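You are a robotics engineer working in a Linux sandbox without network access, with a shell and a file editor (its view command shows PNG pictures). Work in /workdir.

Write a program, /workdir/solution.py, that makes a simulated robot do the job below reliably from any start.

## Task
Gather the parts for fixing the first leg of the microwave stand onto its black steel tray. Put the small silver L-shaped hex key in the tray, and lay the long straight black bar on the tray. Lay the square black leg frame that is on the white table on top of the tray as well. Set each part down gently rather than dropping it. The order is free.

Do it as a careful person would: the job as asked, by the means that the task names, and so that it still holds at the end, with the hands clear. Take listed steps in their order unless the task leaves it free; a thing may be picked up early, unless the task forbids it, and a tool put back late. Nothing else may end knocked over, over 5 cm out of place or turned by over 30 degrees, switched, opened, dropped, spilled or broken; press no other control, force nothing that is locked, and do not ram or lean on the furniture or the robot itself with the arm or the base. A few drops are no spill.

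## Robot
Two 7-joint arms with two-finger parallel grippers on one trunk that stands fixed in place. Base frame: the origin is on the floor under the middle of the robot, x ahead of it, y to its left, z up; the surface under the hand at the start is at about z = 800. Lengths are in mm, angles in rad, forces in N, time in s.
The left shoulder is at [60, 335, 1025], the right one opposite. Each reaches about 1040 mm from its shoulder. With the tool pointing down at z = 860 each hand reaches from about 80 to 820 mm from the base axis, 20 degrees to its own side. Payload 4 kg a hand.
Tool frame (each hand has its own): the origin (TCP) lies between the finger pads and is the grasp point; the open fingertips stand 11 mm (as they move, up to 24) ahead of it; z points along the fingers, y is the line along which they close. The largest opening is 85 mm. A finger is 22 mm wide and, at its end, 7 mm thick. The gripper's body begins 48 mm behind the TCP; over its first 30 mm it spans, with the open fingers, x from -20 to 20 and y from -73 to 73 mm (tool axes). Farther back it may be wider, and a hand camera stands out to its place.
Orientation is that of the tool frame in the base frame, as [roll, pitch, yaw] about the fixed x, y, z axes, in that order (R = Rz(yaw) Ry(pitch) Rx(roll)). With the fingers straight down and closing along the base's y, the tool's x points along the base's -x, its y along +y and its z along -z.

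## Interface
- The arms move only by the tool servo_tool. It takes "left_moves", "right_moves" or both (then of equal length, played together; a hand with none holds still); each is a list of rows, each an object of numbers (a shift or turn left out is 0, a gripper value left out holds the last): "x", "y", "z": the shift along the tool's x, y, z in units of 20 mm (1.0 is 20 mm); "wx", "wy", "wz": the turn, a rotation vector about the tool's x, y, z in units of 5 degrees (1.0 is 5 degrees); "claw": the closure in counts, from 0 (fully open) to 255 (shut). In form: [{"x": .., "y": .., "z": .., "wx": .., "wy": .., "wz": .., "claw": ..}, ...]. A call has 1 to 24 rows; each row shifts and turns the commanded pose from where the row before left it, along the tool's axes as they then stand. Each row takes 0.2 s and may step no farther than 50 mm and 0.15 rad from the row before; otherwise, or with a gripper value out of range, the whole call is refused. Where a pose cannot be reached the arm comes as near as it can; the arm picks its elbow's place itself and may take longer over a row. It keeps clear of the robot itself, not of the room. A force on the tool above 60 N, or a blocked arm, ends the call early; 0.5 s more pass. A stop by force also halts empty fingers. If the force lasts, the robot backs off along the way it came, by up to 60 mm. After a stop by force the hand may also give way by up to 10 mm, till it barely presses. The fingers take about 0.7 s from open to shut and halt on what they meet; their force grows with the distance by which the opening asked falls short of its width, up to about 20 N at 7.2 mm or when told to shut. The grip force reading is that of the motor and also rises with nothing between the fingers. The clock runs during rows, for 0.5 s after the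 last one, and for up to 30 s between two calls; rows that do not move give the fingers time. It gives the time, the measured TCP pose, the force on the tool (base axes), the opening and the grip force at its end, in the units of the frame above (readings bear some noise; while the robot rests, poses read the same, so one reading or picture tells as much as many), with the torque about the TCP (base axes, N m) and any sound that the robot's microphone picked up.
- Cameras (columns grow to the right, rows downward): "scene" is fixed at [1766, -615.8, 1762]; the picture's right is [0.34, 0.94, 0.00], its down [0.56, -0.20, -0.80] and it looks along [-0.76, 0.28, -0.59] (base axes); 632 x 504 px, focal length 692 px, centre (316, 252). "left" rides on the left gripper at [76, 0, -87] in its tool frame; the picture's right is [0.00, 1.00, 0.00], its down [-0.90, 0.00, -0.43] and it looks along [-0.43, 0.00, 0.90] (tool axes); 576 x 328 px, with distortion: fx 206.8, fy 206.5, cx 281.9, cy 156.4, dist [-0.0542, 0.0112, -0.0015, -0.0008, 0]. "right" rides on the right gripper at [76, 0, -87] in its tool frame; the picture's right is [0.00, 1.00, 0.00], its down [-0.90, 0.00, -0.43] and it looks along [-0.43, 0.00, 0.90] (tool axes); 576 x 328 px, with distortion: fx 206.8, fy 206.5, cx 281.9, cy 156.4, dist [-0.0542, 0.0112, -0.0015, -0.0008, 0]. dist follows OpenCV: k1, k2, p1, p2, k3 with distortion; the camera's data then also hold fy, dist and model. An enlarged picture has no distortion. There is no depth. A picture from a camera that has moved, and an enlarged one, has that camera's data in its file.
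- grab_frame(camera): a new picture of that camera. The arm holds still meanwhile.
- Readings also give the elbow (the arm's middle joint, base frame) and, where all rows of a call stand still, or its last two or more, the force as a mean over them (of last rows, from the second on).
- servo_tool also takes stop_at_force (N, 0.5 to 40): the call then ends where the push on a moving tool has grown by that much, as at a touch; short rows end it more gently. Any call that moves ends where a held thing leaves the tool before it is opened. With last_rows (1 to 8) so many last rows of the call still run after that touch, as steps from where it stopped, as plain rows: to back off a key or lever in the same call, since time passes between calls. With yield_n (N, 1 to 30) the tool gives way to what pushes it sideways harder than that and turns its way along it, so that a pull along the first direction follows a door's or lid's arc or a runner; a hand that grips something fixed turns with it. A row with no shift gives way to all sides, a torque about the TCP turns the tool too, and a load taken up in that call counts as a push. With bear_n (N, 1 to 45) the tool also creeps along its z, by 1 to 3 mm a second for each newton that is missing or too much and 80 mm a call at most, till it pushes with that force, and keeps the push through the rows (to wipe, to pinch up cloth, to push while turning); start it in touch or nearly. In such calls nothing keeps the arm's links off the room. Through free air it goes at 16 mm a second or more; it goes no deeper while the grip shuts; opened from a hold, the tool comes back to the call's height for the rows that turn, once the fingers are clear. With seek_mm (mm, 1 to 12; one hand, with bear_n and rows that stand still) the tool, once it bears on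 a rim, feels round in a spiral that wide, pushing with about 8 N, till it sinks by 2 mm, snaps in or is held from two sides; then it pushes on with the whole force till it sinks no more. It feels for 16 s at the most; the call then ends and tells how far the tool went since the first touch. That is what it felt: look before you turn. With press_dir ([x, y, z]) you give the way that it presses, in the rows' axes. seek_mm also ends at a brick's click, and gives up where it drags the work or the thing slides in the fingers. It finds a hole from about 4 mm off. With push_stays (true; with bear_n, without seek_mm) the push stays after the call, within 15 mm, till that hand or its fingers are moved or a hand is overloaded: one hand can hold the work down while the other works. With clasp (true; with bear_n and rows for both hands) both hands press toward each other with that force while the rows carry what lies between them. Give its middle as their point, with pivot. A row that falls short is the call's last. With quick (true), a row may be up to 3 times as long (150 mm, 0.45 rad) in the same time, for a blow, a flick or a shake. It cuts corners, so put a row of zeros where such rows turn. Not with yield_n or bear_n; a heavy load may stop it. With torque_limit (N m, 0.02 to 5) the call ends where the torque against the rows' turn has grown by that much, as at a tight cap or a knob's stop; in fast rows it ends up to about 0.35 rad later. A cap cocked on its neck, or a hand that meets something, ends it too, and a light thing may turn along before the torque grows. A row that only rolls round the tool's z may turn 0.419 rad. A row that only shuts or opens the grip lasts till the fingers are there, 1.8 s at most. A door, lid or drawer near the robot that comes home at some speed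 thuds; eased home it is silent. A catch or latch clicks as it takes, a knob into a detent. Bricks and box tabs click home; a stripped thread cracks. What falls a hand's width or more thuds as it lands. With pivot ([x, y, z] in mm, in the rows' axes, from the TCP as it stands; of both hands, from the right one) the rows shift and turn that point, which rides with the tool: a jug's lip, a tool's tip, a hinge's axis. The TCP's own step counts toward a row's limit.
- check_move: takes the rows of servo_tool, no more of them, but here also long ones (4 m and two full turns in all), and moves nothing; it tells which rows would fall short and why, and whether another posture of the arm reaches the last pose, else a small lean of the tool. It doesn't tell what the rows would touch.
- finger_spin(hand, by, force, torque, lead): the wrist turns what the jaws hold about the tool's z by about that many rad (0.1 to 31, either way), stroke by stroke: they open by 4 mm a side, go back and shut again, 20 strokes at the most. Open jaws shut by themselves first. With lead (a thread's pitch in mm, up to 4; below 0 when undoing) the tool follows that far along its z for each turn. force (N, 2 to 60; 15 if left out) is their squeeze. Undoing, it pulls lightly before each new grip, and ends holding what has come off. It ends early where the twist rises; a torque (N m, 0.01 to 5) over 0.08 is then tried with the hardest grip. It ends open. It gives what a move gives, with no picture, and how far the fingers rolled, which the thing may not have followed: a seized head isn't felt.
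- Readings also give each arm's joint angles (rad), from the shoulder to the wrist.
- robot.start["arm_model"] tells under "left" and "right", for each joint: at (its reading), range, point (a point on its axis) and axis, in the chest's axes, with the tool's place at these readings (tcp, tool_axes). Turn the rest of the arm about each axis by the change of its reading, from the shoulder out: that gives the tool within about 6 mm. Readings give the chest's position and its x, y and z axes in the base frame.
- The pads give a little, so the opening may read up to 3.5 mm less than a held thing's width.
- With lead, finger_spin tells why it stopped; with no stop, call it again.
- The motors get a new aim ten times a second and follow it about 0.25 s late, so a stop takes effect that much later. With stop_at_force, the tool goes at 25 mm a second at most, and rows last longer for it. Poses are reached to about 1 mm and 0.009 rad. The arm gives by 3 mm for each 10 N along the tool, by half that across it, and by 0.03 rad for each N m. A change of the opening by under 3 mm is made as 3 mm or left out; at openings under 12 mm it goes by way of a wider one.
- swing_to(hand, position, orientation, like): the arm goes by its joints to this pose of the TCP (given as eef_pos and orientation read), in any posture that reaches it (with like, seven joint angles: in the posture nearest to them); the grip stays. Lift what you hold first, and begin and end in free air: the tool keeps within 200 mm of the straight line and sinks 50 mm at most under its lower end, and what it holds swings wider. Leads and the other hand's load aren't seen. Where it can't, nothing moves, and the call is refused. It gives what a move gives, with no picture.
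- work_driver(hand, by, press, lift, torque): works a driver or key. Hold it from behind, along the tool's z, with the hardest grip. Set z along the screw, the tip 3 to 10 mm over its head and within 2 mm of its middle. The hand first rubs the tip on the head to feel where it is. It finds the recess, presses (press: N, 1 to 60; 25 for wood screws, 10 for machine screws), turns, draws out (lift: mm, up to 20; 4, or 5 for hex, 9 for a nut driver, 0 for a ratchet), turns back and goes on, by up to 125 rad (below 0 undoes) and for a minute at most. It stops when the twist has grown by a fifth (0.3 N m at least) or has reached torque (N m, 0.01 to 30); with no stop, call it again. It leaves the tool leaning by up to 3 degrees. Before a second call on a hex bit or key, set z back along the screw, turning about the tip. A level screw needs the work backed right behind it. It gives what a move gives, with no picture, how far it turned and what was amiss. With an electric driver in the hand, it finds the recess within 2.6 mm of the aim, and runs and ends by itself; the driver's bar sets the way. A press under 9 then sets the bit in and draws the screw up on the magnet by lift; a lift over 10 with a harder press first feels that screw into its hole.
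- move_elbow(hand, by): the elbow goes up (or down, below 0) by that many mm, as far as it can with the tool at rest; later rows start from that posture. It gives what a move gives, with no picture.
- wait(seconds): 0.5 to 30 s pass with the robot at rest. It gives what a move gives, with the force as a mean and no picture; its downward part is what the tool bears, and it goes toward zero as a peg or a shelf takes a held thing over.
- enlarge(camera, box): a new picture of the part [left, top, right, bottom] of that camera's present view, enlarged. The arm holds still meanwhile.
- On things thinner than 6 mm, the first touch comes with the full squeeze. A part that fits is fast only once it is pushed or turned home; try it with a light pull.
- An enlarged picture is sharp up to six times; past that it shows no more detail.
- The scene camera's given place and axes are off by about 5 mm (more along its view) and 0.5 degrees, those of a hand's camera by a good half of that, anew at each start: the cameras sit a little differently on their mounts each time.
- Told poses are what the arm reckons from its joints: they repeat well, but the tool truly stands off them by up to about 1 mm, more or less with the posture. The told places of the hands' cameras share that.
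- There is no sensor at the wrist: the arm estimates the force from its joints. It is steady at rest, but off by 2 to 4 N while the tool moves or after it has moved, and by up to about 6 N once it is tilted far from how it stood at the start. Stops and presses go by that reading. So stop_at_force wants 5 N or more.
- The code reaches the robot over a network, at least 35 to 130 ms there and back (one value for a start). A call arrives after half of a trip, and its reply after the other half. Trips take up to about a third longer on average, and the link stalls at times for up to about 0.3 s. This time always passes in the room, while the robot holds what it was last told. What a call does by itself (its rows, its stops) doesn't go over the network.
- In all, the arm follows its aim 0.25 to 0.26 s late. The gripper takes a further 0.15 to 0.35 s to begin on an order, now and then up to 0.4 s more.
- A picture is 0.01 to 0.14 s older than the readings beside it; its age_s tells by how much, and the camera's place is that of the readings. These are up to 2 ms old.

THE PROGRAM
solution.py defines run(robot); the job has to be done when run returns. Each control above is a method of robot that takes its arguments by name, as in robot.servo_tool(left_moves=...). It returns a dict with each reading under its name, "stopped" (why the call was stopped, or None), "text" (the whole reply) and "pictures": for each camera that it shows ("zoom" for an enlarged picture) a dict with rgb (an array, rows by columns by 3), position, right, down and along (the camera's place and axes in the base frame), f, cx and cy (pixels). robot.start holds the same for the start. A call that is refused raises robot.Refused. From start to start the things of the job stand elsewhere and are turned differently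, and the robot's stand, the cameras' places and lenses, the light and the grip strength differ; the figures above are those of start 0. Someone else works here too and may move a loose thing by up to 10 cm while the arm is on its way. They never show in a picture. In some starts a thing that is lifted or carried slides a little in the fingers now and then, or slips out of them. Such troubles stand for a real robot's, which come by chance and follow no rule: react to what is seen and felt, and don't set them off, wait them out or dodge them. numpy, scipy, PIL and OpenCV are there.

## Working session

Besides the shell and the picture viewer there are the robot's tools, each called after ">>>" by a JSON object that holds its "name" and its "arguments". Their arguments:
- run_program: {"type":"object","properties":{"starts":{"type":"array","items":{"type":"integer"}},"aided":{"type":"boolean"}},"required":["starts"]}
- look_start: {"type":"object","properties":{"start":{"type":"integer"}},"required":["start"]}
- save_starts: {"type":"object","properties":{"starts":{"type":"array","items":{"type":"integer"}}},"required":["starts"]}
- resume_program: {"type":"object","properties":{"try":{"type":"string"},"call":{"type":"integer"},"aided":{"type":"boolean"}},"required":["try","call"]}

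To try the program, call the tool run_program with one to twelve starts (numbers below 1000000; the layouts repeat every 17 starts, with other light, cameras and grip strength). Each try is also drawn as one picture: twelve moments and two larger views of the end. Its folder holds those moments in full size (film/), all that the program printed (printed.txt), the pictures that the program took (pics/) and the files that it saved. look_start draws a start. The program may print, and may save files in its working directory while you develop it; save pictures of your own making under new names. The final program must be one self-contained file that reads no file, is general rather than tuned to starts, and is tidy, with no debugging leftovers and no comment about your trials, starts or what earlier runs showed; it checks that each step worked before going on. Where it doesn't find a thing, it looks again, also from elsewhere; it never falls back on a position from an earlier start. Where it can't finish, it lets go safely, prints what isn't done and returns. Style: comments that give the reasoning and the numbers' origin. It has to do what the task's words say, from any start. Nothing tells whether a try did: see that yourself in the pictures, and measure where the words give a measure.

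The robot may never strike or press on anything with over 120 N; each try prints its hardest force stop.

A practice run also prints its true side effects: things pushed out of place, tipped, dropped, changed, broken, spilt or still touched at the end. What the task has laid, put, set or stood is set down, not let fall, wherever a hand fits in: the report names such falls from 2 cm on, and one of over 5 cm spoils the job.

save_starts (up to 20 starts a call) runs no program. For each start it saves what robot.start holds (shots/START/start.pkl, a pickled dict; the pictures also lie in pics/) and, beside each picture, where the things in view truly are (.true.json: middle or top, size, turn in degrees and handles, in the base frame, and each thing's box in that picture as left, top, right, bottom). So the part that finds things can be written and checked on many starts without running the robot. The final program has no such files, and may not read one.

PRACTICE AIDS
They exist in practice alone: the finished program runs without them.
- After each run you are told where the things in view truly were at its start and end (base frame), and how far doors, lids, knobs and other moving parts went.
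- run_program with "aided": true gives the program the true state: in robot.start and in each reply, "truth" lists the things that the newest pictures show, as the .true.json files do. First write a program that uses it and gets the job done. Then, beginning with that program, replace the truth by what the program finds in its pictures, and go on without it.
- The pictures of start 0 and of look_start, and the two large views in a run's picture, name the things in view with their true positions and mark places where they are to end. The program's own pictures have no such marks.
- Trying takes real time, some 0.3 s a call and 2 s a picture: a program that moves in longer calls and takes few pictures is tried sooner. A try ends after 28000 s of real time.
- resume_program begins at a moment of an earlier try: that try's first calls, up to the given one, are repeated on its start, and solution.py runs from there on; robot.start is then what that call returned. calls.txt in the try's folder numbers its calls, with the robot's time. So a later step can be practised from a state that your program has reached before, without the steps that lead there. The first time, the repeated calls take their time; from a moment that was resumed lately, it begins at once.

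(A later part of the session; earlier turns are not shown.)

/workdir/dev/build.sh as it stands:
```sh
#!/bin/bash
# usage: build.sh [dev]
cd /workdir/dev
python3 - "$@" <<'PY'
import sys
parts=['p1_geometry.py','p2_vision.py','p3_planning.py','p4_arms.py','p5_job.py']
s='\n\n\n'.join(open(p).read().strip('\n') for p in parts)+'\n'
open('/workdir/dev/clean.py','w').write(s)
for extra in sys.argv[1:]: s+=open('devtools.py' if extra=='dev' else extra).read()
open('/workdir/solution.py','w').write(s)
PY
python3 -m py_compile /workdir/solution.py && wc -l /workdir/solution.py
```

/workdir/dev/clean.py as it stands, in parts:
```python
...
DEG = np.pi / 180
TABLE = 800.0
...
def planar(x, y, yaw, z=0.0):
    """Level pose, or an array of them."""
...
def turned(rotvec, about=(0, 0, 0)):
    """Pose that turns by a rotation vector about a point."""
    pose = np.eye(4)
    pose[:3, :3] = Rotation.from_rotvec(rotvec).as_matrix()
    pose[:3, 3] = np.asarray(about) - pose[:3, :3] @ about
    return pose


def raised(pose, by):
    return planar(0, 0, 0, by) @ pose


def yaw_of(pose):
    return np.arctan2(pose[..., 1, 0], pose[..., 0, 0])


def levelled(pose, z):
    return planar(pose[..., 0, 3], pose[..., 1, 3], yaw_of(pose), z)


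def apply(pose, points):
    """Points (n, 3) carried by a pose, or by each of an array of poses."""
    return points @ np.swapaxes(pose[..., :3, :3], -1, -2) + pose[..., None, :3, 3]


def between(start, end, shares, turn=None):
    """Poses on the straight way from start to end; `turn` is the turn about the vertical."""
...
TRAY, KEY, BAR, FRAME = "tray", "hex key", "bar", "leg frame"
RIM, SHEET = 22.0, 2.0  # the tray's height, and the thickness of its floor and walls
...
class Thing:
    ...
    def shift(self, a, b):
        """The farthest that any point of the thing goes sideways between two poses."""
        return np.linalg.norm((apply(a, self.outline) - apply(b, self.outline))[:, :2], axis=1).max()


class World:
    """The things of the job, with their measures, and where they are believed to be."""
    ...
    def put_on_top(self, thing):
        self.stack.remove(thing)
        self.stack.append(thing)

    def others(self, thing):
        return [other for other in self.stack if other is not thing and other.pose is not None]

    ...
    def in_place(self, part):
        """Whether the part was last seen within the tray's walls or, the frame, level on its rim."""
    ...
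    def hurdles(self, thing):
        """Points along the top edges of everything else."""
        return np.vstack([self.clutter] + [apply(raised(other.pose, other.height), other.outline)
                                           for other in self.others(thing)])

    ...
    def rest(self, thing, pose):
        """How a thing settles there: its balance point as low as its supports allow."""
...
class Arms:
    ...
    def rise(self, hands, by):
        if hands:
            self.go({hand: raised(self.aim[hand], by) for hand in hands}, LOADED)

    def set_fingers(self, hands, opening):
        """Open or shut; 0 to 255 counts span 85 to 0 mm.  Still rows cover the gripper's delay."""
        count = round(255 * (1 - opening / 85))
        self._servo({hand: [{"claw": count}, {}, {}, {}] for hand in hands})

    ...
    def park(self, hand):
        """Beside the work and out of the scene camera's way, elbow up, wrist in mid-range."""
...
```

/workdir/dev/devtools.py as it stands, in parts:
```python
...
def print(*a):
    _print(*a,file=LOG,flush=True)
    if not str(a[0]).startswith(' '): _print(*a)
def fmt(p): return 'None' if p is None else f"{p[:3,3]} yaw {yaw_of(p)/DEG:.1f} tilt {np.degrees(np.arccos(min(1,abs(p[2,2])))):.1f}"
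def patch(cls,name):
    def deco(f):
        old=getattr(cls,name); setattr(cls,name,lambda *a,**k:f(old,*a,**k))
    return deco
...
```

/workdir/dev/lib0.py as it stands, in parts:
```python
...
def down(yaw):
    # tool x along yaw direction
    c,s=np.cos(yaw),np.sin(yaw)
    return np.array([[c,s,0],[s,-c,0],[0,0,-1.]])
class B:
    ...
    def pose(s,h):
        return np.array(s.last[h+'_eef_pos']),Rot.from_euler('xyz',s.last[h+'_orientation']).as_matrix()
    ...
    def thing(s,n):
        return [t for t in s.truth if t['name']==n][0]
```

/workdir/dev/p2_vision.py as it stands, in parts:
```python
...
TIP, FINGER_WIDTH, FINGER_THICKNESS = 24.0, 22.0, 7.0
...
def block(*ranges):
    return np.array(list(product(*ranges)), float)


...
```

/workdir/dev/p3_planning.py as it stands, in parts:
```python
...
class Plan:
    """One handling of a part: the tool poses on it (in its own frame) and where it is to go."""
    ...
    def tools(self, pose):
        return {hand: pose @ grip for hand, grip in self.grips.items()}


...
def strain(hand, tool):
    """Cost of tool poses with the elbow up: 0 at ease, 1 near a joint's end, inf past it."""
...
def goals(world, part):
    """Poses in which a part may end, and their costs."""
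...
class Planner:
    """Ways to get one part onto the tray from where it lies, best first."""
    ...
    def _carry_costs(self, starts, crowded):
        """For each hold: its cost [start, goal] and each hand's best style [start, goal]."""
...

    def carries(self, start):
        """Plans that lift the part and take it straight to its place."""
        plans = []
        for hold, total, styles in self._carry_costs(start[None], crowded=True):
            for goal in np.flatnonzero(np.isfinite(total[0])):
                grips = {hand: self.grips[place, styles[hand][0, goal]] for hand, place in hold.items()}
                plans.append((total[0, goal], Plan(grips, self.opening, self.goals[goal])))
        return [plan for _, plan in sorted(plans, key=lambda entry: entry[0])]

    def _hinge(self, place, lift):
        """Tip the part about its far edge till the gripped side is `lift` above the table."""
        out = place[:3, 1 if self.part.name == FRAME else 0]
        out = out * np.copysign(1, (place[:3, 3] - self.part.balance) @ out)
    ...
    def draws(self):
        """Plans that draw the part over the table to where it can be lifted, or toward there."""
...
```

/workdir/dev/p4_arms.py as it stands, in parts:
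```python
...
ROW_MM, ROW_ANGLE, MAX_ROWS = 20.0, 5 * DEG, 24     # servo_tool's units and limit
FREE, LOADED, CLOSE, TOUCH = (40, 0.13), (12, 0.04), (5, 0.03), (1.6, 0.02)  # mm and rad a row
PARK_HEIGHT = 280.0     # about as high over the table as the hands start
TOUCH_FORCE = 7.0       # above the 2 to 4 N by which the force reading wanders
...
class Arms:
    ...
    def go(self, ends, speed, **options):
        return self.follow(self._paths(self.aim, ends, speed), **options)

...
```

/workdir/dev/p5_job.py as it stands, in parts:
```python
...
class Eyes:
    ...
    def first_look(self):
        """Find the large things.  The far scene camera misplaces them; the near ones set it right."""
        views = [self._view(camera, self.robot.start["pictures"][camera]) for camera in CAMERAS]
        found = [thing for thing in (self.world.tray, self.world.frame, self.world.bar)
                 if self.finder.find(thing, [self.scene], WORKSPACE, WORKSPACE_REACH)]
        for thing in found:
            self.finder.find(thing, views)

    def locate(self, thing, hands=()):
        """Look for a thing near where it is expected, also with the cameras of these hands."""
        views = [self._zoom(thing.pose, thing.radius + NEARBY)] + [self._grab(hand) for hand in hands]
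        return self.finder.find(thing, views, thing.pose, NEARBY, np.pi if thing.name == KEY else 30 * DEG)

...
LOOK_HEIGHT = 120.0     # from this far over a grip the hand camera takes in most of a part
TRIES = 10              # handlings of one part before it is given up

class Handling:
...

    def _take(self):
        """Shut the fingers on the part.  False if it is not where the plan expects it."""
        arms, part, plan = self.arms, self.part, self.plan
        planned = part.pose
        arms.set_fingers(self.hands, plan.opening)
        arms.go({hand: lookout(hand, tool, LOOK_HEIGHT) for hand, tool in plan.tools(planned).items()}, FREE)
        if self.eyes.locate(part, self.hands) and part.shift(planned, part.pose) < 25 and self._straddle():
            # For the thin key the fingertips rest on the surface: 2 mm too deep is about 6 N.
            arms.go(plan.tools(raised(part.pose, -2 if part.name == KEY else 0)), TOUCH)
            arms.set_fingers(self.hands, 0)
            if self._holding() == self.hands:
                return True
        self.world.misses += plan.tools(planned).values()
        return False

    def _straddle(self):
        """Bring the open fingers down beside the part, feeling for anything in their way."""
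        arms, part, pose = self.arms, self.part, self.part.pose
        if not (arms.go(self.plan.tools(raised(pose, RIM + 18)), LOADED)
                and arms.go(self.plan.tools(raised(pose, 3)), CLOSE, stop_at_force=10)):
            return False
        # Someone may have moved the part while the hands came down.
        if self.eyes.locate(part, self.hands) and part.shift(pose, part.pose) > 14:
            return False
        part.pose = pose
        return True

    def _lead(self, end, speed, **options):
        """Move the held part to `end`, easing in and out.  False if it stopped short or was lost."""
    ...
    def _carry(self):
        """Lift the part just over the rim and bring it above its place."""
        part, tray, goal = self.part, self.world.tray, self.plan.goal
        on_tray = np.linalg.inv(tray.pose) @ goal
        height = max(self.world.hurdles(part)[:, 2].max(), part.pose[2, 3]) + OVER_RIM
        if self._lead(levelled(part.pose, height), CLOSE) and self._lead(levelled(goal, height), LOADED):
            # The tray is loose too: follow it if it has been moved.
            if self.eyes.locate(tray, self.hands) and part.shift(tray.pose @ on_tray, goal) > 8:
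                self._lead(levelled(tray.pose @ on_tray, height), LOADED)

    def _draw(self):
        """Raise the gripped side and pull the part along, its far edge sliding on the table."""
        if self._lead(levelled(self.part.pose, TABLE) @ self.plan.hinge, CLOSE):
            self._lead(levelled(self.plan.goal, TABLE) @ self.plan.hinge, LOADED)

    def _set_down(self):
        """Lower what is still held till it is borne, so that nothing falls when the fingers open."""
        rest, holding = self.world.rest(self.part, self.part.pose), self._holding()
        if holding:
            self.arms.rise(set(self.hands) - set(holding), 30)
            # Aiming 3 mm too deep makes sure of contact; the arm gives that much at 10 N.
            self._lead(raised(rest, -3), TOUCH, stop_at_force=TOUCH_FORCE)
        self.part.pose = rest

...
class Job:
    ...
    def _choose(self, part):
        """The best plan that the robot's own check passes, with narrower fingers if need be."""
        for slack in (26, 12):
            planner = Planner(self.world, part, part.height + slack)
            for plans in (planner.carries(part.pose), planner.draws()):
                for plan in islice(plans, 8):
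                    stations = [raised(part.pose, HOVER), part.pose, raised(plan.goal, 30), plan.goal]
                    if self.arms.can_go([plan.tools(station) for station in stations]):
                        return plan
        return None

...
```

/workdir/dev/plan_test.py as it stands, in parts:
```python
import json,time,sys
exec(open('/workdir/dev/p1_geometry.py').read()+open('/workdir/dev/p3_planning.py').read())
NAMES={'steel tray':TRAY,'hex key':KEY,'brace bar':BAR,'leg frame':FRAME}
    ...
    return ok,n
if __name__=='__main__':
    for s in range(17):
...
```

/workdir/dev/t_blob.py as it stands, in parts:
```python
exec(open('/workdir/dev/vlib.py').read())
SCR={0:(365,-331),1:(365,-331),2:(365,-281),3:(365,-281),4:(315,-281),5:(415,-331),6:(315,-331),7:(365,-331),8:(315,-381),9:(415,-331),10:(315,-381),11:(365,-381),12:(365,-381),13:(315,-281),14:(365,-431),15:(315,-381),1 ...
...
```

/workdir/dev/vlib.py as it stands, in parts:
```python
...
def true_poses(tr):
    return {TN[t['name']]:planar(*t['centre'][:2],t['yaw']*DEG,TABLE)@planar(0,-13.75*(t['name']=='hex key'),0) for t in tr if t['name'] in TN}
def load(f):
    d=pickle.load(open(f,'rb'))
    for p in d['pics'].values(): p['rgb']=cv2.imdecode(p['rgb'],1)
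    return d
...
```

```bash
cd /workdir; awk '/PLAN leg frame/{f=1} f' runs/012_start2043/log.txt | cut -c1-190 | head -90
```

```text
 PLAN leg frame carry [418.7 291.2 822. ] yaw 122.3 tilt 0.0 l at [ 124. -135.] tilt 36 lean 0; r at [-128.  188.] tilt 12 lean 0 open 45
    178.8 l 4 [299.7, 560.2, 1080.0] F [0.4, -0.3, 0.1] T [0.12, 0.05, 0.05] gap 45.6 0.0 q [-0.9  0.1 -0.2  1.7  0.   1.4  0.1] 
    178.8 r 4 [300.2, -560.0, 1079.9] F [-1.9, 2.6, -1.4] T [-0.41, -0.36, -0.06] gap 45.3 0.0 q [-0.6  0.1  0.1  1.7 -0.   1.4  0.1] 
    184.8 l 23 [481.0, -305.9, 945.1] F [-0.4, -0.3, -0.9] T [0.04, -0.16, 0.11] gap 45.6 0.2 q [ 1.1  1.1 -0.6  0.6  1.2  1.4 -1.5] 
    184.8 r 23 [726.4, -632.5, 948.1] F [-2.6, 0.0, 1.3] T [-0.1, -0.42, 0.0] gap 45.3 0.0 q [-0.5  1.  -0.1  0.5 -0.   1.4  0.5] 
  see 33 leg frame slr 130 [ 606.5 -449.6  800. ] yaw -179.8 tilt 0.0 asp 0 shift 1 sup 0.83 0.88/1.05 0.35/0.52 0.40/0.51 2.0s
    188.9 l 7 [483.8, -313.7, 864.6] F [0.5, 0.3, -1.2] T [0.01, -0.03, 0.07] gap 45.6 0.1 q [ 1.   1.2 -0.6  0.7  1.3  1.3 -1.6] 
    188.9 r 7 [735.7, -637.0, 868.9] F [-2.2, 0.1, 1.0] T [-0.03, -0.45, 0.04] gap 45.3 0.0 q [-0.5  1.1 -0.1  0.6 -0.   1.2  0.5] 
    191.1 l 8 [483.8, -314.1, 827.6] F [0.1, -1.0, 0.3] T [0.08, -0.15, 0.2] gap 45.6 0.2 q [ 1.   1.3 -0.6  0.7  1.3  1.3 -1.6] {'stop_at_force': 10}
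    191.1 r 8 [735.2, -637.4, 831.7] F [-1.9, 0.6, 0.0] T [0.07, -0.3, 0.2] gap 45.3 0.0 q [-0.5  1.1 -0.1  0.7 -0.   1.1  0.5] {'stop_at_force': 10}
  see 34 leg frame slr 130 [ 606.9 -449.3  800. ] yaw -179.8 tilt 0.0 asp 0 shift 1 sup 0.85 0.71/0.84 0.08/0.11 0.12/0.17 1.7s
    193.9 l 2 [483.7, -314.4, 824.4] F [0.7, -0.9, -0.1] T [0.07, 0.03, 0.0] gap 45.6 0.0 q [ 1.   1.3 -0.6  0.7  1.3  1.3 -1.6] 
    193.9 r 2 [735.2, -637.7, 828.7] F [-1.7, 0.3, -0.2] T [0.07, -0.31, 0.13] gap 45.3 0.1 q [-0.5  1.1 -0.1  0.7 -0.   1.1  0.5] 
    195.8 l 4 [483.6, -314.7, 825.5] F [0.8, -1.8, 0.1] T [-0.11, -0.18, 0.33] gap 18.9 24.5 q [ 1.   1.3 -0.6  0.7  1.3  1.3 -1.6] 
    195.8 r 4 [735.1, -637.7, 828.7] F [-2.2, 0.9, 0.6] T [0.07, -0.14, 0.1] gap 18.9 24.3 q [-0.5  1.1 -0.1  0.7 -0.   1.1  0.5] 
    198.3 l 10 [484.3, -313.8, 862.7] F [0.8, -0.3, -5.2] T [-0.03, -0.15, 0.1] gap 18.9 24.8 q [ 1.1  1.2 -0.6  0.7  1.2  1.3 -1.6] 
    198.3 r 10 [734.9, -637.1, 866.5] F [-1.3, 1.6, -4.0] T [-0.16, -0.3, -0.04] gap 18.9 25.0 q [-0.5  1.1 -0.1  0.6 -0.   1.2  0.5] 
    203.7 l 24 [473.1, -34.9, 865.0] F [-1.8, -1.8, -5.3] T [-0.02, -0.19, -0.27] gap 18.9 25.3 q [ 0.4  0.7 -0.7  2.   1.7  0.7 -2. ] 
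    203.7 r 24 [603.8, -422.7, 867.5] F [-1.2, 1.6, -2.7] T [0.06, -0.42, -0.23] gap 18.9 24.7 q [-0.1  0.6  0.1  1.6 -0.   0.7 -0.1] 
    209.1 l 24 [468.4, 237.9, 865.5] F [-0.4, -4.6, -3.9] T [0.02, 0.07, -0.16] gap 18.9 24.8 q [-0.8  0.6 -0.9  2.4  2.7  0.2 -1.9] 
    209.1 r 24 [459.3, -171.5, 868.3] F [1.0, 5.3, -5.2] T [-0.28, -0.21, -0.17] gap 18.9 25.1 q [ 0.8  0.5  0.4  1.9  0.   0.7 -1.2] 
    214.3 l 23 [468.1, 469.9, 867.6] F [-0.3, -0.9, -6.1] T [0.21, -0.33, 0.01] gap 19.2 25.3 q [-1.1  0.7 -0.6  1.9  2.7 -0.7 -1.1] 
    214.3 r 23 [327.3, 82.1, 868.7] F [-1.7, 0.6, -1.0] T [0.06, -0.26, 0.11] gap 0.0 17.3 q [ 1.4  0.7  0.4  1.5 -0.1  1.1 -2. ] 
      !! stopped in row 23 (right hand): the held thing left the tool; the commanded pose is now the measured one
The leg frame slipped out of the fingers.
    215.5 r 3 [327.6, 81.7, 899.1] F [-1.7, 0.6, -2.0] T [0.07, -0.23, 0.01] gap 0.0 17.7 q [ 1.4  0.7  0.4  1.5 -0.1  1.1 -2. ] 
    218.3 l 15 [468.2, 470.0, 855.8] F [-0.6, -0.2, -3.8] T [-0.03, -0.14, 0.09] gap 18.9 24.6 q [-1.1  0.7 -0.5  1.9  2.7 -0.7 -1.1] {'stop_at_force': 7.0}
      !! stopped in row 11 (left hand): the force on the tool changed by as much as was asked; the commanded pose now lies on the row's line, as far along as the tool got
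    221.2 l 4 [467.3, 469.7, 854.9] F [-1.0, -0.4, -0.5] T [-0.07, -0.27, 0.13] gap 45.0 0.0 q [-1.1  0.7 -0.5  1.9  2.7 -0.7 -1.1] 
    221.2 r 4 [327.3, 81.7, 898.5] F [-1.7, 0.7, -2.2] T [0.04, -0.27, -0.01] gap 45.0 0.1 q [ 1.4  0.7  0.4  1.5 -0.1  1.1 -2. ] 
    222.7 l 5 [467.2, 469.8, 910.0] F [0.1, 0.4, -1.2] T [-0.11, -0.3, -0.09] gap 45.0 0.0 q [-1.1  0.6 -0.5  1.9  2.7 -0.9 -1.2] 
    222.7 r 5 [326.9, 81.5, 954.2] F [-1.9, -0.1, -0.5] T [0.13, -0.28, -0.17] gap 45.0 0.1 q [ 1.4  0.6  0.4  1.4 -0.1  1.3 -2. ] 
    223.7 l 2 [467.0, 469.7, 975.8] F [-0.9, -0.3, -1.9] T [-0.11, -0.25, 0.06] gap 45.0 0.1 q [-1.1  0.5 -0.5  1.8  2.7 -1.1 -1.2] 
    223.7 r 2 [327.0, 81.4, 1018.9] F [-1.2, 1.2, -0.1] T [-0.21, -0.25, 0.09] gap 45.0 0.1 q [ 1.4  0.5  0.5  1.3 -0.   1.4 -2. ] 
  see 35 leg frame slr 130 [420.3 294.2 822. ] yaw 122.7 tilt 0.0 asp 0 shift 2 sup 0.70 0.57/0.80 0.24/0.36 0.30/0.47 1.8s
  see 36 tray s 130 [419.2 292.  800. ] yaw -179.6 tilt 0.0 asp 0 shift 1 sup 0.92 0.77/0.83 0.5s
  see 37 leg frame s 130 [419.1 295.5 822. ] yaw 122.4 tilt 0.0 asp 0 shift 3 sup 0.70 0.56/0.80 0.5s
  see 38 bar s 130 [420.3 292.  802. ] yaw -35.0 tilt 0.0 asp 0 shift 2 sup 0.82 0.91/1.11 0.3s
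  see 39 hex key s 130 [416.2 179.6 802. ] yaw 59.7 tilt 0.0 asp 0 shift 2 sup 0.96 1.43/1.49 2.3s
The hex key lies on the tray.
The bar lies on the tray.
The leg frame lies on the tray.
```

```bash
cd /workdir; for d in runs/011* runs/012*; do echo "== $d $(grep '^  see' $d/log.txt | awk '{for(i=1;i<=NF;i++) if($i=="shift" && $(i+1)>6 && $2>9) printf "%s:%s(%s) ", $2,$3,$(i+1)}')"; done; nproc; free -g | head -2
```

```text
== runs/011_start10 11:hex(9) 13:tray(7) 17:bar(7) 
== runs/011_start11 36:bar(8) 
== runs/011_start13 
== runs/011_start14 
== runs/012_start15 10:hex(9) 12:tray(8) 
== runs/012_start16 
== runs/012_start2040 33:leg(10) 
== runs/012_start2041 10:hex(7) 33:leg(8) 
== runs/012_start2042 20:bar(8) 
== runs/012_start2043 
== runs/012_start2044 18:bar(7) 26:leg(8) 
== runs/012_start2045 
== runs/012_start2046 13:hex(8) 
== runs/012_start2047 
== runs/012_start2048 
== runs/012_start2049 39:bar(8) 
2
               total        used        free      shared  buff/cache   available
Mem:               3           0           3           0           0           3
```

```bash
cd /workdir/dev && cp -r /workdir/dev /tmp/dev_backup_012 && python3 - <<'PY'
import re
def sub(f,a,b):
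    s=open(f).read(); assert s.count(a)==1,(f,a,s.count(a)); open(f,'w').write(s.replace(a,b))

sub('p4_arms.py','''FREE, LOADED, CLOSE, TOUCH = (40, 0.13), (12, 0.04), (5, 0.03), (1.6, 0.02)  # mm and rad a row
''','''# Speeds in mm and rad a row.  A stop acts 0.25 s late: creeping, that is 0.6 mm or 2 N.
FREE, LOADED, CLOSE, SLOW, CREEP = (40, 0.13), (12, 0.04), (5, 0.03), (1.8, 0.02), (0.5, 0.01)
''')
sub('p5_job.py','''            # For the thin key the fingertips rest on the surface: 2 mm too deep is about 6 N.
            arms.go(plan.tools(raised(part.pose, -2 if part.name == KEY else 0)), TOUCH)
''','''            # For the thin key the fingertips rest on the surface.
            arms.go(plan.tools(raised(part.pose, -OVERSHOOT if part.name == KEY else 0)), CREEP)
''')
sub('p5_job.py','''arms.go(self.plan.tools(raised(pose, 3)), CLOSE, stop_at_force=10)):''',
 '''arms.go(self.plan.tools(raised(pose, 4)), CLOSE, stop_at_force=10)):''')
sub('p5_job.py','''TRIES = 10 ''','''OVERSHOOT = 2.0         # aiming this much too deep makes sure of contact, with about 6 N
CREEP_WAY = 8.0         # steel on steel is stiff, so the last of a descent is crept
TRIES = 10 ''')
sub('p5_job.py','''            # Aiming 3 mm too deep makes sure of contact; the arm gives that much at 10 N.
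            self._lead(raised(rest, -3), TOUCH, stop_at_force=TOUCH_FORCE)
''','''            end = raised(rest, -OVERSHOOT)
            way = max(((self.part.pose - end) @ self.plan.grips[holding[0]])[2, 3], CREEP_WAY)
            near = between(self.part.pose, end, [1 - CREEP_WAY / way])[0]
            if self._lead(near, SLOW, stop_at_force=TOUCH_FORCE):
                self._lead(end, CREEP, stop_at_force=TOUCH_FORCE)
''')

sub('p3_planning.py','''    def carries(self, start):
        """Plans that lift the part and take it straight to its place."""
        plans = []
        for hold, total, styles in self._carry_costs(start[None], crowded=True):
            for goal in np.flatnonzero(np.isfinite(total[0])):
                grips = {hand: self.grips[place, styles[hand][0, goal]] for hand, place in hold.items()}
                plans.append((total[0, goal], Plan(grips, self.opening, self.goals[goal])))
        return [plan for _, plan in sorted(plans, key=lambda entry: entry[0])]
''','''    def carries(self, start):
        """Plans that lift the part and take it straight to its place."""
        ways = [raised(between(start, goal, np.linspace(0.15, 0.85, 6)), RIM) for goal in self.goals]
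        plans = []
        for hold, total, styles in self._carry_costs(start[None], crowded=True):
            for goal in np.flatnonzero(np.isfinite(total[0])):
                grips = {hand: self.grips[place, styles[hand][0, goal]] for hand, place in hold.items()}
                # The robot gets past a straight wrist too, but less smoothly.
                midway = sum(min(strain(hand, ways[goal] @ grip).max(), 4) for hand, grip in grips.items())
                plans.append((total[0, goal] + midway, Plan(grips, self.opening, self.goals[goal])))
        return [plan for _, plan in sorted(plans, key=lambda entry: entry[0])]
''')
PY
cat > t_plan.py <<'PY'
# offline: run the planner through whole jobs on true (and displaced) layouts
exec(open('/workdir/dev/vlib.py').read()); exec(open('/workdir/dev/p3_planning.py').read())
from multiprocessing import Pool
def layout(s):
    tr=json.load(open(glob.glob(f'/workdir/shots/{s}/pics/*scene.true.json')[0]))
    return tr if isinstance(tr,list) else tr['things']
def make(s,seed):
    tr=layout(s); P=true_poses(tr); w=World(); rng=np.random.default_rng(seed)
    for n,p in P.items(): th=getattr(w,n); th.pose=p; th.found=True
    sc=[t for t in tr if 'screw' in t['name']]
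    w.clutter=np.vstack([apply(planar(*t['centre'][:2],t['yaw']*DEG,TABLE+16),block(np.linspace(-20,20,9),(-6,6),(0,))) for t in sc]+[np.zeros((0,3))])
    moved=''
    if seed:
        for _ in range(200):
            th=w.stack[rng.integers(4)]
            if th.pose is None: continue
            a=rng.uniform(0,6.3); r=rng.uniform(50,100); old=th.pose
            th.pose=planar(old[0,3]+r*np.cos(a),old[1,3]+r*np.sin(a),yaw_of(old)+rng.uniform(-20,20)*DEG,TABLE)
            if cKDTree(w.hurdles(th)[:,:2]).query(apply(th.pose,th.outline)[:,:2])[0].min()>8 and th.pose[0,3]>300: moved=f'{th.name} {r*np.cos(a):.0f},{r*np.sin(a):.0f}'; break
            th.pose=old
    return w,moved
def job(a):
    s,seed=a; w,moved=make(s,seed); out=[]
    for part in w.parts:
        if part.pose is None: out.append('?'); continue
        for k in range(5):
            w.put_on_top(part); plan=None
            for slack in (26,12):
                pl=Planner(w,part,part.height+slack)
                plan=next(iter(pl.carries(part.pose)),None) or next(pl.draws(),None)
                if plan: break
            if not plan: out.append(f'NOPLAN({part.name} {part.pose[:2,3]})'); break
            way=between(part.pose,plan.goal,np.linspace(0,1,9))
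            st=max(strain(h,raised(way,20)@g).max() for h,g in plan.grips.items())
            tl='/'.join('%d'%round(np.degrees(np.arcsin((part.pose@g)[2,0]))) for g in plan.grips.values())
            ln=max(abs(np.degrees(np.arcsin((part.pose@g)[2,1]))) for g in plan.grips.values())
            out.append(f"{part.name[:3]}:{'C' if plan.hinge is None else 'D'}{''.join(h[0] for h in plan.grips)}[{st:.1f} t{tl}{' L%d'%ln if ln>8 else ''}]")
            part.pose=w.rest(part,plan.goal)
            if w.in_place(part): break
        else: out.append('LOOP')
    return f'{s:3d} {seed:2d} {moved:22s} '+' '.join(out)
if __name__=='__main__':
    seeds=eval(sys.argv[1]); ss=eval(sys.argv[2]) if len(sys.argv)>2 else range(17)
    with Pool(2) as p:
        for r in p.imap(job,[(s,k and k*17+s) for k in seeds for s in ss]): print(r,flush=True)
PY
ls /workdir/shots/0/pics; python3 -c "
import json,glob
d=json.load(open(glob.glob('/workdir/shots/0/pics/*scene*.true.json')[0])); print(type(d)); [print(t) for t in (d if isinstance(d,list) else d['things'])]"; time OMP_NUM_THREADS=1 python3 t_plan.py [0]
```

```text
000_left.json
000_left.png
000_left.true.json
000_right.json
000_right.png
000_right.true.json
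000_scene.json
000_scene.png
000_scene.true.json
<class 'dict'>
{'name': 'hex key', 'centre': [534.0, 479.0, 802.0], 'size': [85.0, 33.0, 5.0], 'yaw': -80.0, 'tilt': 0, 'foot_top_z': [800.0, 805.0], 'box': [534, 196, 558, 212]}
{'name': 'steel tray', 'centre': [387.0, 72.0, 811.0], 'size': [510.0, 400.0, 22.0], 'yaw': 95.0, 'tilt': 0, 'foot_top_z': [800.0, 822.0], 'box': [264, 146, 511, 272]}
{'name': 'brace bar', 'centre': [802.0, -25.0, 809.0], 'size': [510.0, 19.0, 19.0], 'yaw': 70.0, 'tilt': 0, 'foot_top_z': [800.0, 819.0], 'box': [302, 302, 546, 314]}
{'name': 'leg frame', 'centre': [679.0, -521.0, 809.0], 'size': [400.0, 400.0, 19.0], 'yaw': -11.0, 'tilt': 0, 'foot_top_z': [800.0, 819.0], 'box': [62, 256, 286, 414]}
{'name': 'screw', 'centre': [365.0, -331.0, 805.0], 'size': [14.0, 14.0, 36.0], 'yaw': -116.0, 'tilt': 82, 'foot_top_z': [794.0, 816.0], 'box': [228, 222, 234, 234]}
{'name': 'screw', 'centre': [363.0, -347.0, 805.0], 'size': [14.0, 14.0, 36.0], 'yaw': -116.0, 'tilt': 82, 'foot_top_z': [794.0, 816.0], 'box': [222, 223, 228, 235]}
{'name': 'screw', 'centre': [345.0, -404.0, 805.0], 'size': [14.0, 14.0, 36.0], 'yaw': 56.0, 'tilt': 82, 'foot_top_z': [794.0, 816.0], 'box': [195, 226, 204, 235]}
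{'name': 'screw', 'centre': [337.0, -412.0, 805.0], 'size': [14.0, 14.0, 36.0], 'yaw': -121.0, 'tilt': 82, 'foot_top_z': [794.0, 816.0], 'box': [192, 223, 200, 234]}
{'name': 'screw', 'centre': [331.0, -423.0, 805.0], 'size': [14.0, 14.0, 36.0], 'yaw': 59.0, 'tilt': 82, 'foot_top_z': [794.0, 816.0], 'box': [187, 224, 195, 233]}
{'name': 'screw', 'centre': [325.0, -432.0, 805.0], 'size': [14.0, 14.0, 36.0], 'yaw': -123.0, 'tilt': 82, 'foot_top_z': [794.0, 816.0], 'box': [183, 222, 191, 233]}
  0  0                        hex:Cl[0.0 t-24] bar:Cr[0.0 t36] leg:Dr[0.0 t0] leg:Clr[0.2 t11/-1]
  1  0                        hex:Cl[0.0 t-24] bar:Dl[0.2 t12] bar:Cl[0.0 t12] leg:Dr[0.0 t0] leg:Clr[0.0 t12/0]
  2  0                        hex:Cl[0.0 t-24] bar:Dl[0.0 t0 L11] bar:Cl[0.0 t0] leg:Dr[0.0 t0] leg:Clr[0.0 t12/0]
  3  0                        hex:Cl[0.0 t-24] bar:Dl[0.0 t24] bar:Cl[0.0 t8] leg:Clr[inf t36/12]
  4  0                        hex:Cl[0.0 t-24] bar:Cl[0.2 t12] leg:Dr[0.0 t0] leg:Clr[0.1 t10/-2]
  5  0                        hex:Cl[0.1 t24] bar:Dr[0.0 t24] bar:Cr[0.2 t8] leg:Dr[0.0 t12] leg:Clr[0.0 t9/21]
  6  0                        hex:Cl[0.0 t-24] bar:Cl[0.1 t-12] leg:Dr[0.0 t0] leg:Clr[0.0 t12/0]
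  7  0                        hex:Cl[0.0 t-24] bar:Cl[0.0 t0] leg:Dr[0.0 t0] leg:Clr[0.0 t12/0]
  8  0                        hex:Cl[0.0 t-24] bar:Cl[0.6 t36] leg:Dr[0.0 t0] leg:Clr[0.0 t12/0]
  9  0                        hex:Cl[0.0 t-24] bar:Dl[0.0 t24] bar:Cl[0.0 t12] leg:Clr[0.3 t24/12]
 10  0                        hex:Cl[0.0 t-24] bar:Cl[0.0 t0] leg:Dr[0.0 t0] leg:Clr[0.0 t12/0]
 11  0                        hex:Cl[0.0 t24] bar:Cr[0.4 t36] leg:Dr[0.0 t0] leg:Clr[0.0 t22/10]
 12  0                        hex:Cl[0.0 t-24] bar:Dl[0.0 t24] bar:Cl[0.1 t-4] leg:Dr[0.0 t0] leg:Clr[0.0 t-1/-1]
 13  0                        hex:Cl[0.0 t-24] bar:Cr[0.0 t36] leg:Clr[0.7 t24/24]
 14  0                        hex:Cr[0.0 t24] bar:Dl[0.0 t0 L11] bar:Cl[0.0 t0] leg:Dr[0.0 t0] leg:Clr[0.0 t-1/11]
 15  0                        hex:Cl[0.0 t-24] bar:Dl[0.0 t12] bar:Cl[0.0 t0] leg:Dr[0.0 t0] leg:Clr[0.0 t-1/-1]
 16  0                        hex:Cl[0.0 t-24] bar:Dl[0.0 t24] bar:Cl[0.0 t12] leg:Dr[0.0 t0] leg:Clr[0.0 t10/-2]
real	0m23.970s
user	0m44.280s
sys	0m0.546s
```

```bash
cd /workdir/dev && python3 - <<'PY'
def sub(f,a,b):
    s=open(f).read(); assert s.count(a)==1,(f,a,s.count(a)); open(f,'w').write(s.replace(a,b))
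sub('p3_planning.py','''                # The robot gets past a straight wrist too, but less smoothly.
                midway = sum(min(strain(hand, ways[goal] @ grip).max(), 4) for hand, grip in grips.items())
                plans.append((total[0, goal] + midway, Plan(grips, self.opening, self.goals[goal])))
''','''                midway = sum(strain(hand, ways[goal] @ grip).max() for hand, grip in grips.items())
                if np.isfinite(midway):
                    plans.append((total[0, goal] + midway, Plan(grips, self.opening, self.goals[goal])))
''')
PY
time OMP_NUM_THREADS=1 python3 t_plan.py 'range(0,13)' > /tmp/plan.txt; head -17 /tmp/plan.txt; echo; grep -E 'NOPLAN|LOOP|inf|\?' /tmp/plan.txt; echo; awk '{n=gsub(/:D/,":D"); c[n]++} END{for(k in c) print k" draws:",c[k]}' /tmp/plan.txt; grep -E 'L2' /tmp/plan.txt
```

```text
  0  0                        hex:Cl[0.0 t-24] bar:Cr[0.0 t36] leg:Dr[0.0 t0] leg:Clr[0.2 t11/-1]
  1  0                        hex:Cl[0.0 t-24] bar:Dl[0.2 t12] bar:Cl[0.0 t12] leg:Dr[0.0 t0] leg:Clr[0.0 t12/0]
  2  0                        hex:Cl[0.0 t-24] bar:Dl[0.0 t0 L11] bar:Cl[0.0 t0] leg:Dr[0.0 t0] leg:Clr[0.0 t12/0]
  3  0                        hex:Cl[0.0 t-24] bar:Dl[0.0 t24] bar:Cl[0.0 t8] leg:Dr[0.0 t0] leg:Clr[0.0 t12/0]
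  4  0                        hex:Cl[0.0 t-24] bar:Cl[0.2 t12] leg:Dr[0.0 t0] leg:Clr[0.1 t10/-2]
  5  0                        hex:Cl[0.1 t24] bar:Dr[0.0 t24] bar:Cr[0.2 t8] leg:Dr[0.0 t12] leg:Clr[0.0 t9/21]
  6  0                        hex:Cl[0.0 t-24] bar:Cl[0.1 t-12] leg:Dr[0.0 t0] leg:Clr[0.0 t12/0]
  7  0                        hex:Cl[0.0 t-24] bar:Cl[0.0 t0] leg:Dr[0.0 t0] leg:Clr[0.0 t12/0]
  8  0                        hex:Cl[0.0 t-24] bar:Cl[0.6 t36] leg:Dr[0.0 t0] leg:Clr[0.0 t12/0]
  9  0                        hex:Cl[0.0 t-24] bar:Dl[0.0 t24] bar:Cl[0.0 t12] leg:Clr[0.3 t24/12]
 10  0                        hex:Cl[0.0 t-24] bar:Cl[0.0 t0] leg:Dr[0.0 t0] leg:Clr[0.0 t12/0]
 11  0                        hex:Cl[0.0 t24] bar:Cr[0.4 t36] leg:Dr[0.0 t0] leg:Clr[0.0 t22/10]
 12  0                        hex:Cl[0.0 t-24] bar:Dl[0.0 t24] bar:Cl[0.1 t-4] leg:Dr[0.0 t0] leg:Clr[0.0 t-1/-1]
 13  0                        hex:Cl[0.0 t-24] bar:Cr[0.0 t36] leg:Clr[0.7 t24/24]
 14  0                        hex:Cr[0.0 t24] bar:Dl[0.0 t0 L11] bar:Cl[0.0 t0] leg:Dr[0.0 t0] leg:Clr[0.0 t-1/11]
 15  0                        hex:Cl[0.0 t-24] bar:Dl[0.0 t12] bar:Cl[0.0 t0] leg:Dr[0.0 t0] leg:Clr[0.0 t-1/-1]
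 16  0                        hex:Cl[0.0 t-24] bar:Dl[0.0 t24] bar:Cl[0.0 t12] leg:Dr[0.0 t0] leg:Clr[0.0 t10/-2]


0 draws: 9
1 draws: 105
2 draws: 107
 14 31 bar 76,35              hex:Cr[0.0 t24] bar:Dl[0.0 t0 L22] bar:Cl[0.0 t0] leg:Dr[0.0 t0] leg:Clr[0.0 t-1/11]
  9 77 bar 85,-10             hex:Cl[0.0 t-24] bar:Dl[0.8 t22 L21] bar:Cl[0.0 t12] leg:Clr[0.3 t24/12]
  2 138 bar 18,-76             hex:Cl[0.0 t-24] bar:Dl[0.0 t0 L21] bar:Cl[0.0 t0] leg:Dr[0.0 t0] leg:Clr[0.0 t12/0]
 14 150 bar 82,-36             hex:Cr[0.0 t24] bar:Dl[0.3 t0 L21] bar:Cl[0.0 t0] leg:Dr[0.0 t0] leg:Clr[0.0 t-1/11]
real	5m4.741s
user	9m57.081s
sys	0m4.124s
```

```bash
cd /workdir/dev && cat > x_push.py <<'PY'

def run(robot):
    job=Job(robot); job.eyes.first_look(); arms=job.arms; tray=job.world.tray
    arms.park('right'); arms.park('left')
    # fingers inside the tray, push its far wall outward by a few mm and read the force
    axis=tray.pose[:3,1]*np.sign(tray.pose[0,1]); p=tray.pose[:3,3]+axis*175+[0,20,0]
    T=planar(p[0],p[1],np.arctan2(axis[1],axis[0]),TABLE+8+TIP)@turned([np.pi,0,0])
    arms.set_fingers(['left'],0); arms.go({'left':raised(T,60)},FREE); arms.go({'left':T},CLOSE)
    for k in range(12):
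        T=planar(*axis[:2]*3,0)@T; arms.go({'left':T},SLOW); print(k,arms.state['left_eef_pos'],arms.state['left_force'])
    arms.rise(['left'],80)
PY
./build.sh dev x_push.py
```

```text
1237 /workdir/solution.py
```

>>> {"name": "run_program", "arguments": {"starts": [0], "aided": true}}

```text
start 0: the program ran to its end; ended at 51 s after 18 calls; force stops 0; side effects: none; picture: runs/013_start0/film.png
truly, at the start (base frame, mm): hex key middle [534.0, 479.0, 802.0], turned -80.0 degrees; steel tray middle [387.0, 72.0, 811.0], turned 95.0 degrees; brace bar middle [802.0, -25.0, 809.0], turned 70.0 degrees; leg frame middle [679.0, -521.0, 809.0], turned -11.0 degrees; screw middle [365.0, -331.0, 805.0], turned -116.0 degrees; screw middle [363.0, -347.0, 805.0], turned -116.0 degrees; screw middle [345.0, -404.0, 805.0], turned 56.0 degrees; screw middle [337.0, -412.0, 805.0], turned -121.0 degrees; screw middle [331.0, -423.0, 805.0], turned 59.0 degrees; screw middle [325.0, -432.0, 805.0], turned -123.0 degrees
truly, at the end (base frame, mm): hex key middle [534.0, 479.0, 802.0], turned -80.0 degrees; steel tray middle [408.0, 74.0, 811.0], turned 95.0 degrees; brace bar middle [802.0, -25.0, 809.0], turned 70.0 degrees; leg frame middle [679.0, -521.0, 809.0], turned -11.0 degrees; screw middle [325.0, -432.0, 805.0], turned -123.0 degrees; screw middle [331.0, -423.0, 805.0], turned 59.0 degrees; screw middle [337.0, -412.0, 805.0], turned -121.0 degrees; screw middle [345.0, -404.0, 805.0], turned 56.0 degrees; screw middle [363.0, -347.0, 805.0], turned -116.0 degrees; screw middle [365.0, -331.0, 805.0], turned -116.0 degrees
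0 [560.6, 106.5, 832.3] [-1.2, -0.4, 0.9]
1 [564.2, 107.5, 832.3] [-1.4, -0.5, 0.3]
2 [566.8, 107.9, 832.8] [-1.6, 0.1, 1.2]
3 [569.7, 107.9, 832.7] [-1.9, -0.2, 1.4]
4 [570.2, 107.6, 832.7] [-5.7, 0.0, 1.9]
5 [573.5, 106.9, 832.8] [-7.2, -1.4, 2.1]
6 [575.8, 107.4, 832.9] [-7.5, -1.3, 2.8]
7 [578.9, 107.4, 832.7] [-6.6, -1.1, 2.0]
8 [581.9, 107.6, 832.6] [-6.6, -0.3, 1.7]
9 [585.3, 107.9, 832.5] [-6.3, 0.3, 1.1]
10 [588.4, 108.0, 832.6] [-6.7, -1.5, 0.7]
11 [590.5, 108.3, 832.8] [-6.6, -1.1, 0.7]
```

```bash
cd /workdir/dev && python3 - <<'PY'
def sub(f,a,b):
    s=open(f).read(); assert s.count(a)==1,(f,a,s.count(a)); open(f,'w').write(s.replace(a,b))
sub('p5_job.py','''    def _take(self):
''','''    def _has_moved(self, thing, by):
        """Look at a thing again: someone may have moved it while the hands were on their way."""
        before = thing.pose
        return self.eyes.locate(thing, self.hands) and thing.shift(before, thing.pose) > by

    def _take(self):
''')
sub('p5_job.py','''        if not (arms.go(self.plan.tools(raised(pose, RIM + 18)), LOADED)
                and arms.go(self.plan.tools(raised(pose, 4)), CLOSE, stop_at_force=10)):
            return False
        # Someone may have moved the part while the hands came down.
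        if self.eyes.locate(part, self.hands) and part.shift(pose, part.pose) > 14:
            return False
        part.pose = pose
        return True
''','''        if not (arms.go(self.plan.tools(raised(pose, RIM + 18)), LOADED)
                and arms.go(self.plan.tools(raised(pose, 4)), CLOSE, stop_at_force=10)):
            return False
        if self._has_moved(part, FINGER_PLAY):
            return False
        # The closing fingers will centre the part where they stand.
        part.pose = pose
        return True
''')
sub('p5_job.py','''part.shift(planned, part.pose) < 25 and''','''part.shift(planned, part.pose) < PLAN_PLAY and''')
sub('p5_job.py','''TRIES = 10 ''','''PLAN_PLAY = 25.0        # a plan keeps about this much room, so it holds if things shift by less
FINGER_PLAY = 13.0      # room on each side of a part between the open fingers
TRIES = 10 ''')
sub('p5_job.py','''        for slack in (26, 12):''','''        for slack in (2 * FINGER_PLAY, FINGER_PLAY):''')
sub('p5_job.py','''            # The tray is loose too: follow it if it has been moved.
            if self.eyes.locate(tray, self.hands) and part.shift(tray.pose @ on_tray, goal) > 8:
''','''            if self._has_moved(tray, 8):
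''')
sub('p5_job.py','''        if self._lead(levelled(self.part.pose, TABLE) @ self.plan.hinge, CLOSE):
''','''        large = [thing for thing in (self.world.tray, self.world.frame) if thing.found and thing is not self.part]
        if any(self._has_moved(thing, PLAN_PLAY) for thing in large):
            return
        if self._lead(levelled(self.part.pose, TABLE) @ self.plan.hinge, CLOSE):
''')
PY
cat > x_moved.py <<'PY'

# test: make the belief wrong after a survey, as if a thing had been moved meanwhile
RNG=[None]; DONE=set()
@patch(Eyes,'survey')
def _(old,eyes):
    old(eyes); w=eyes.world
    if RNG[0] is None: RNG[0]=np.random.default_rng(int(eyes.robot.start['pictures']['scene']['rgb'].sum()))
    rng=RNG[0]
    todo=[p for p in w.parts if not w.in_place(p)]
    if not todo: return
    for th in (todo[0],w.tray):
        if (todo[0].name,th.name) in DONE: continue
        DONE.add((todo[0].name,th.name)); was=th.pose
        riders=[p for p in w.parts if th is w.tray and w.in_place(p)]
        for _ in range(300):
            a=rng.uniform(0,6.3); r=rng.uniform(30,100)
            new=planar(was[0,3]+r*np.cos(a),was[1,3]+r*np.sin(a),yaw_of(was)+rng.uniform(-15,15)*DEG,was[2,3])
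            H=np.vstack([w.clutter]+[apply(o.pose,o.outline) for o in w.others(th) if o not in riders])
            if cKDTree(H[:,:2]).query(apply(new,th.outline)[:,:2])[0].min()>8:
                for p in riders: p.pose=new@np.linalg.inv(was)@p.pose
                th.pose=new; print('INJECT',th.name,'believed',fmt(new),'is',fmt(was)); return
PY
./build.sh dev x_moved.py
```

```text
1256 /workdir/solution.py
```

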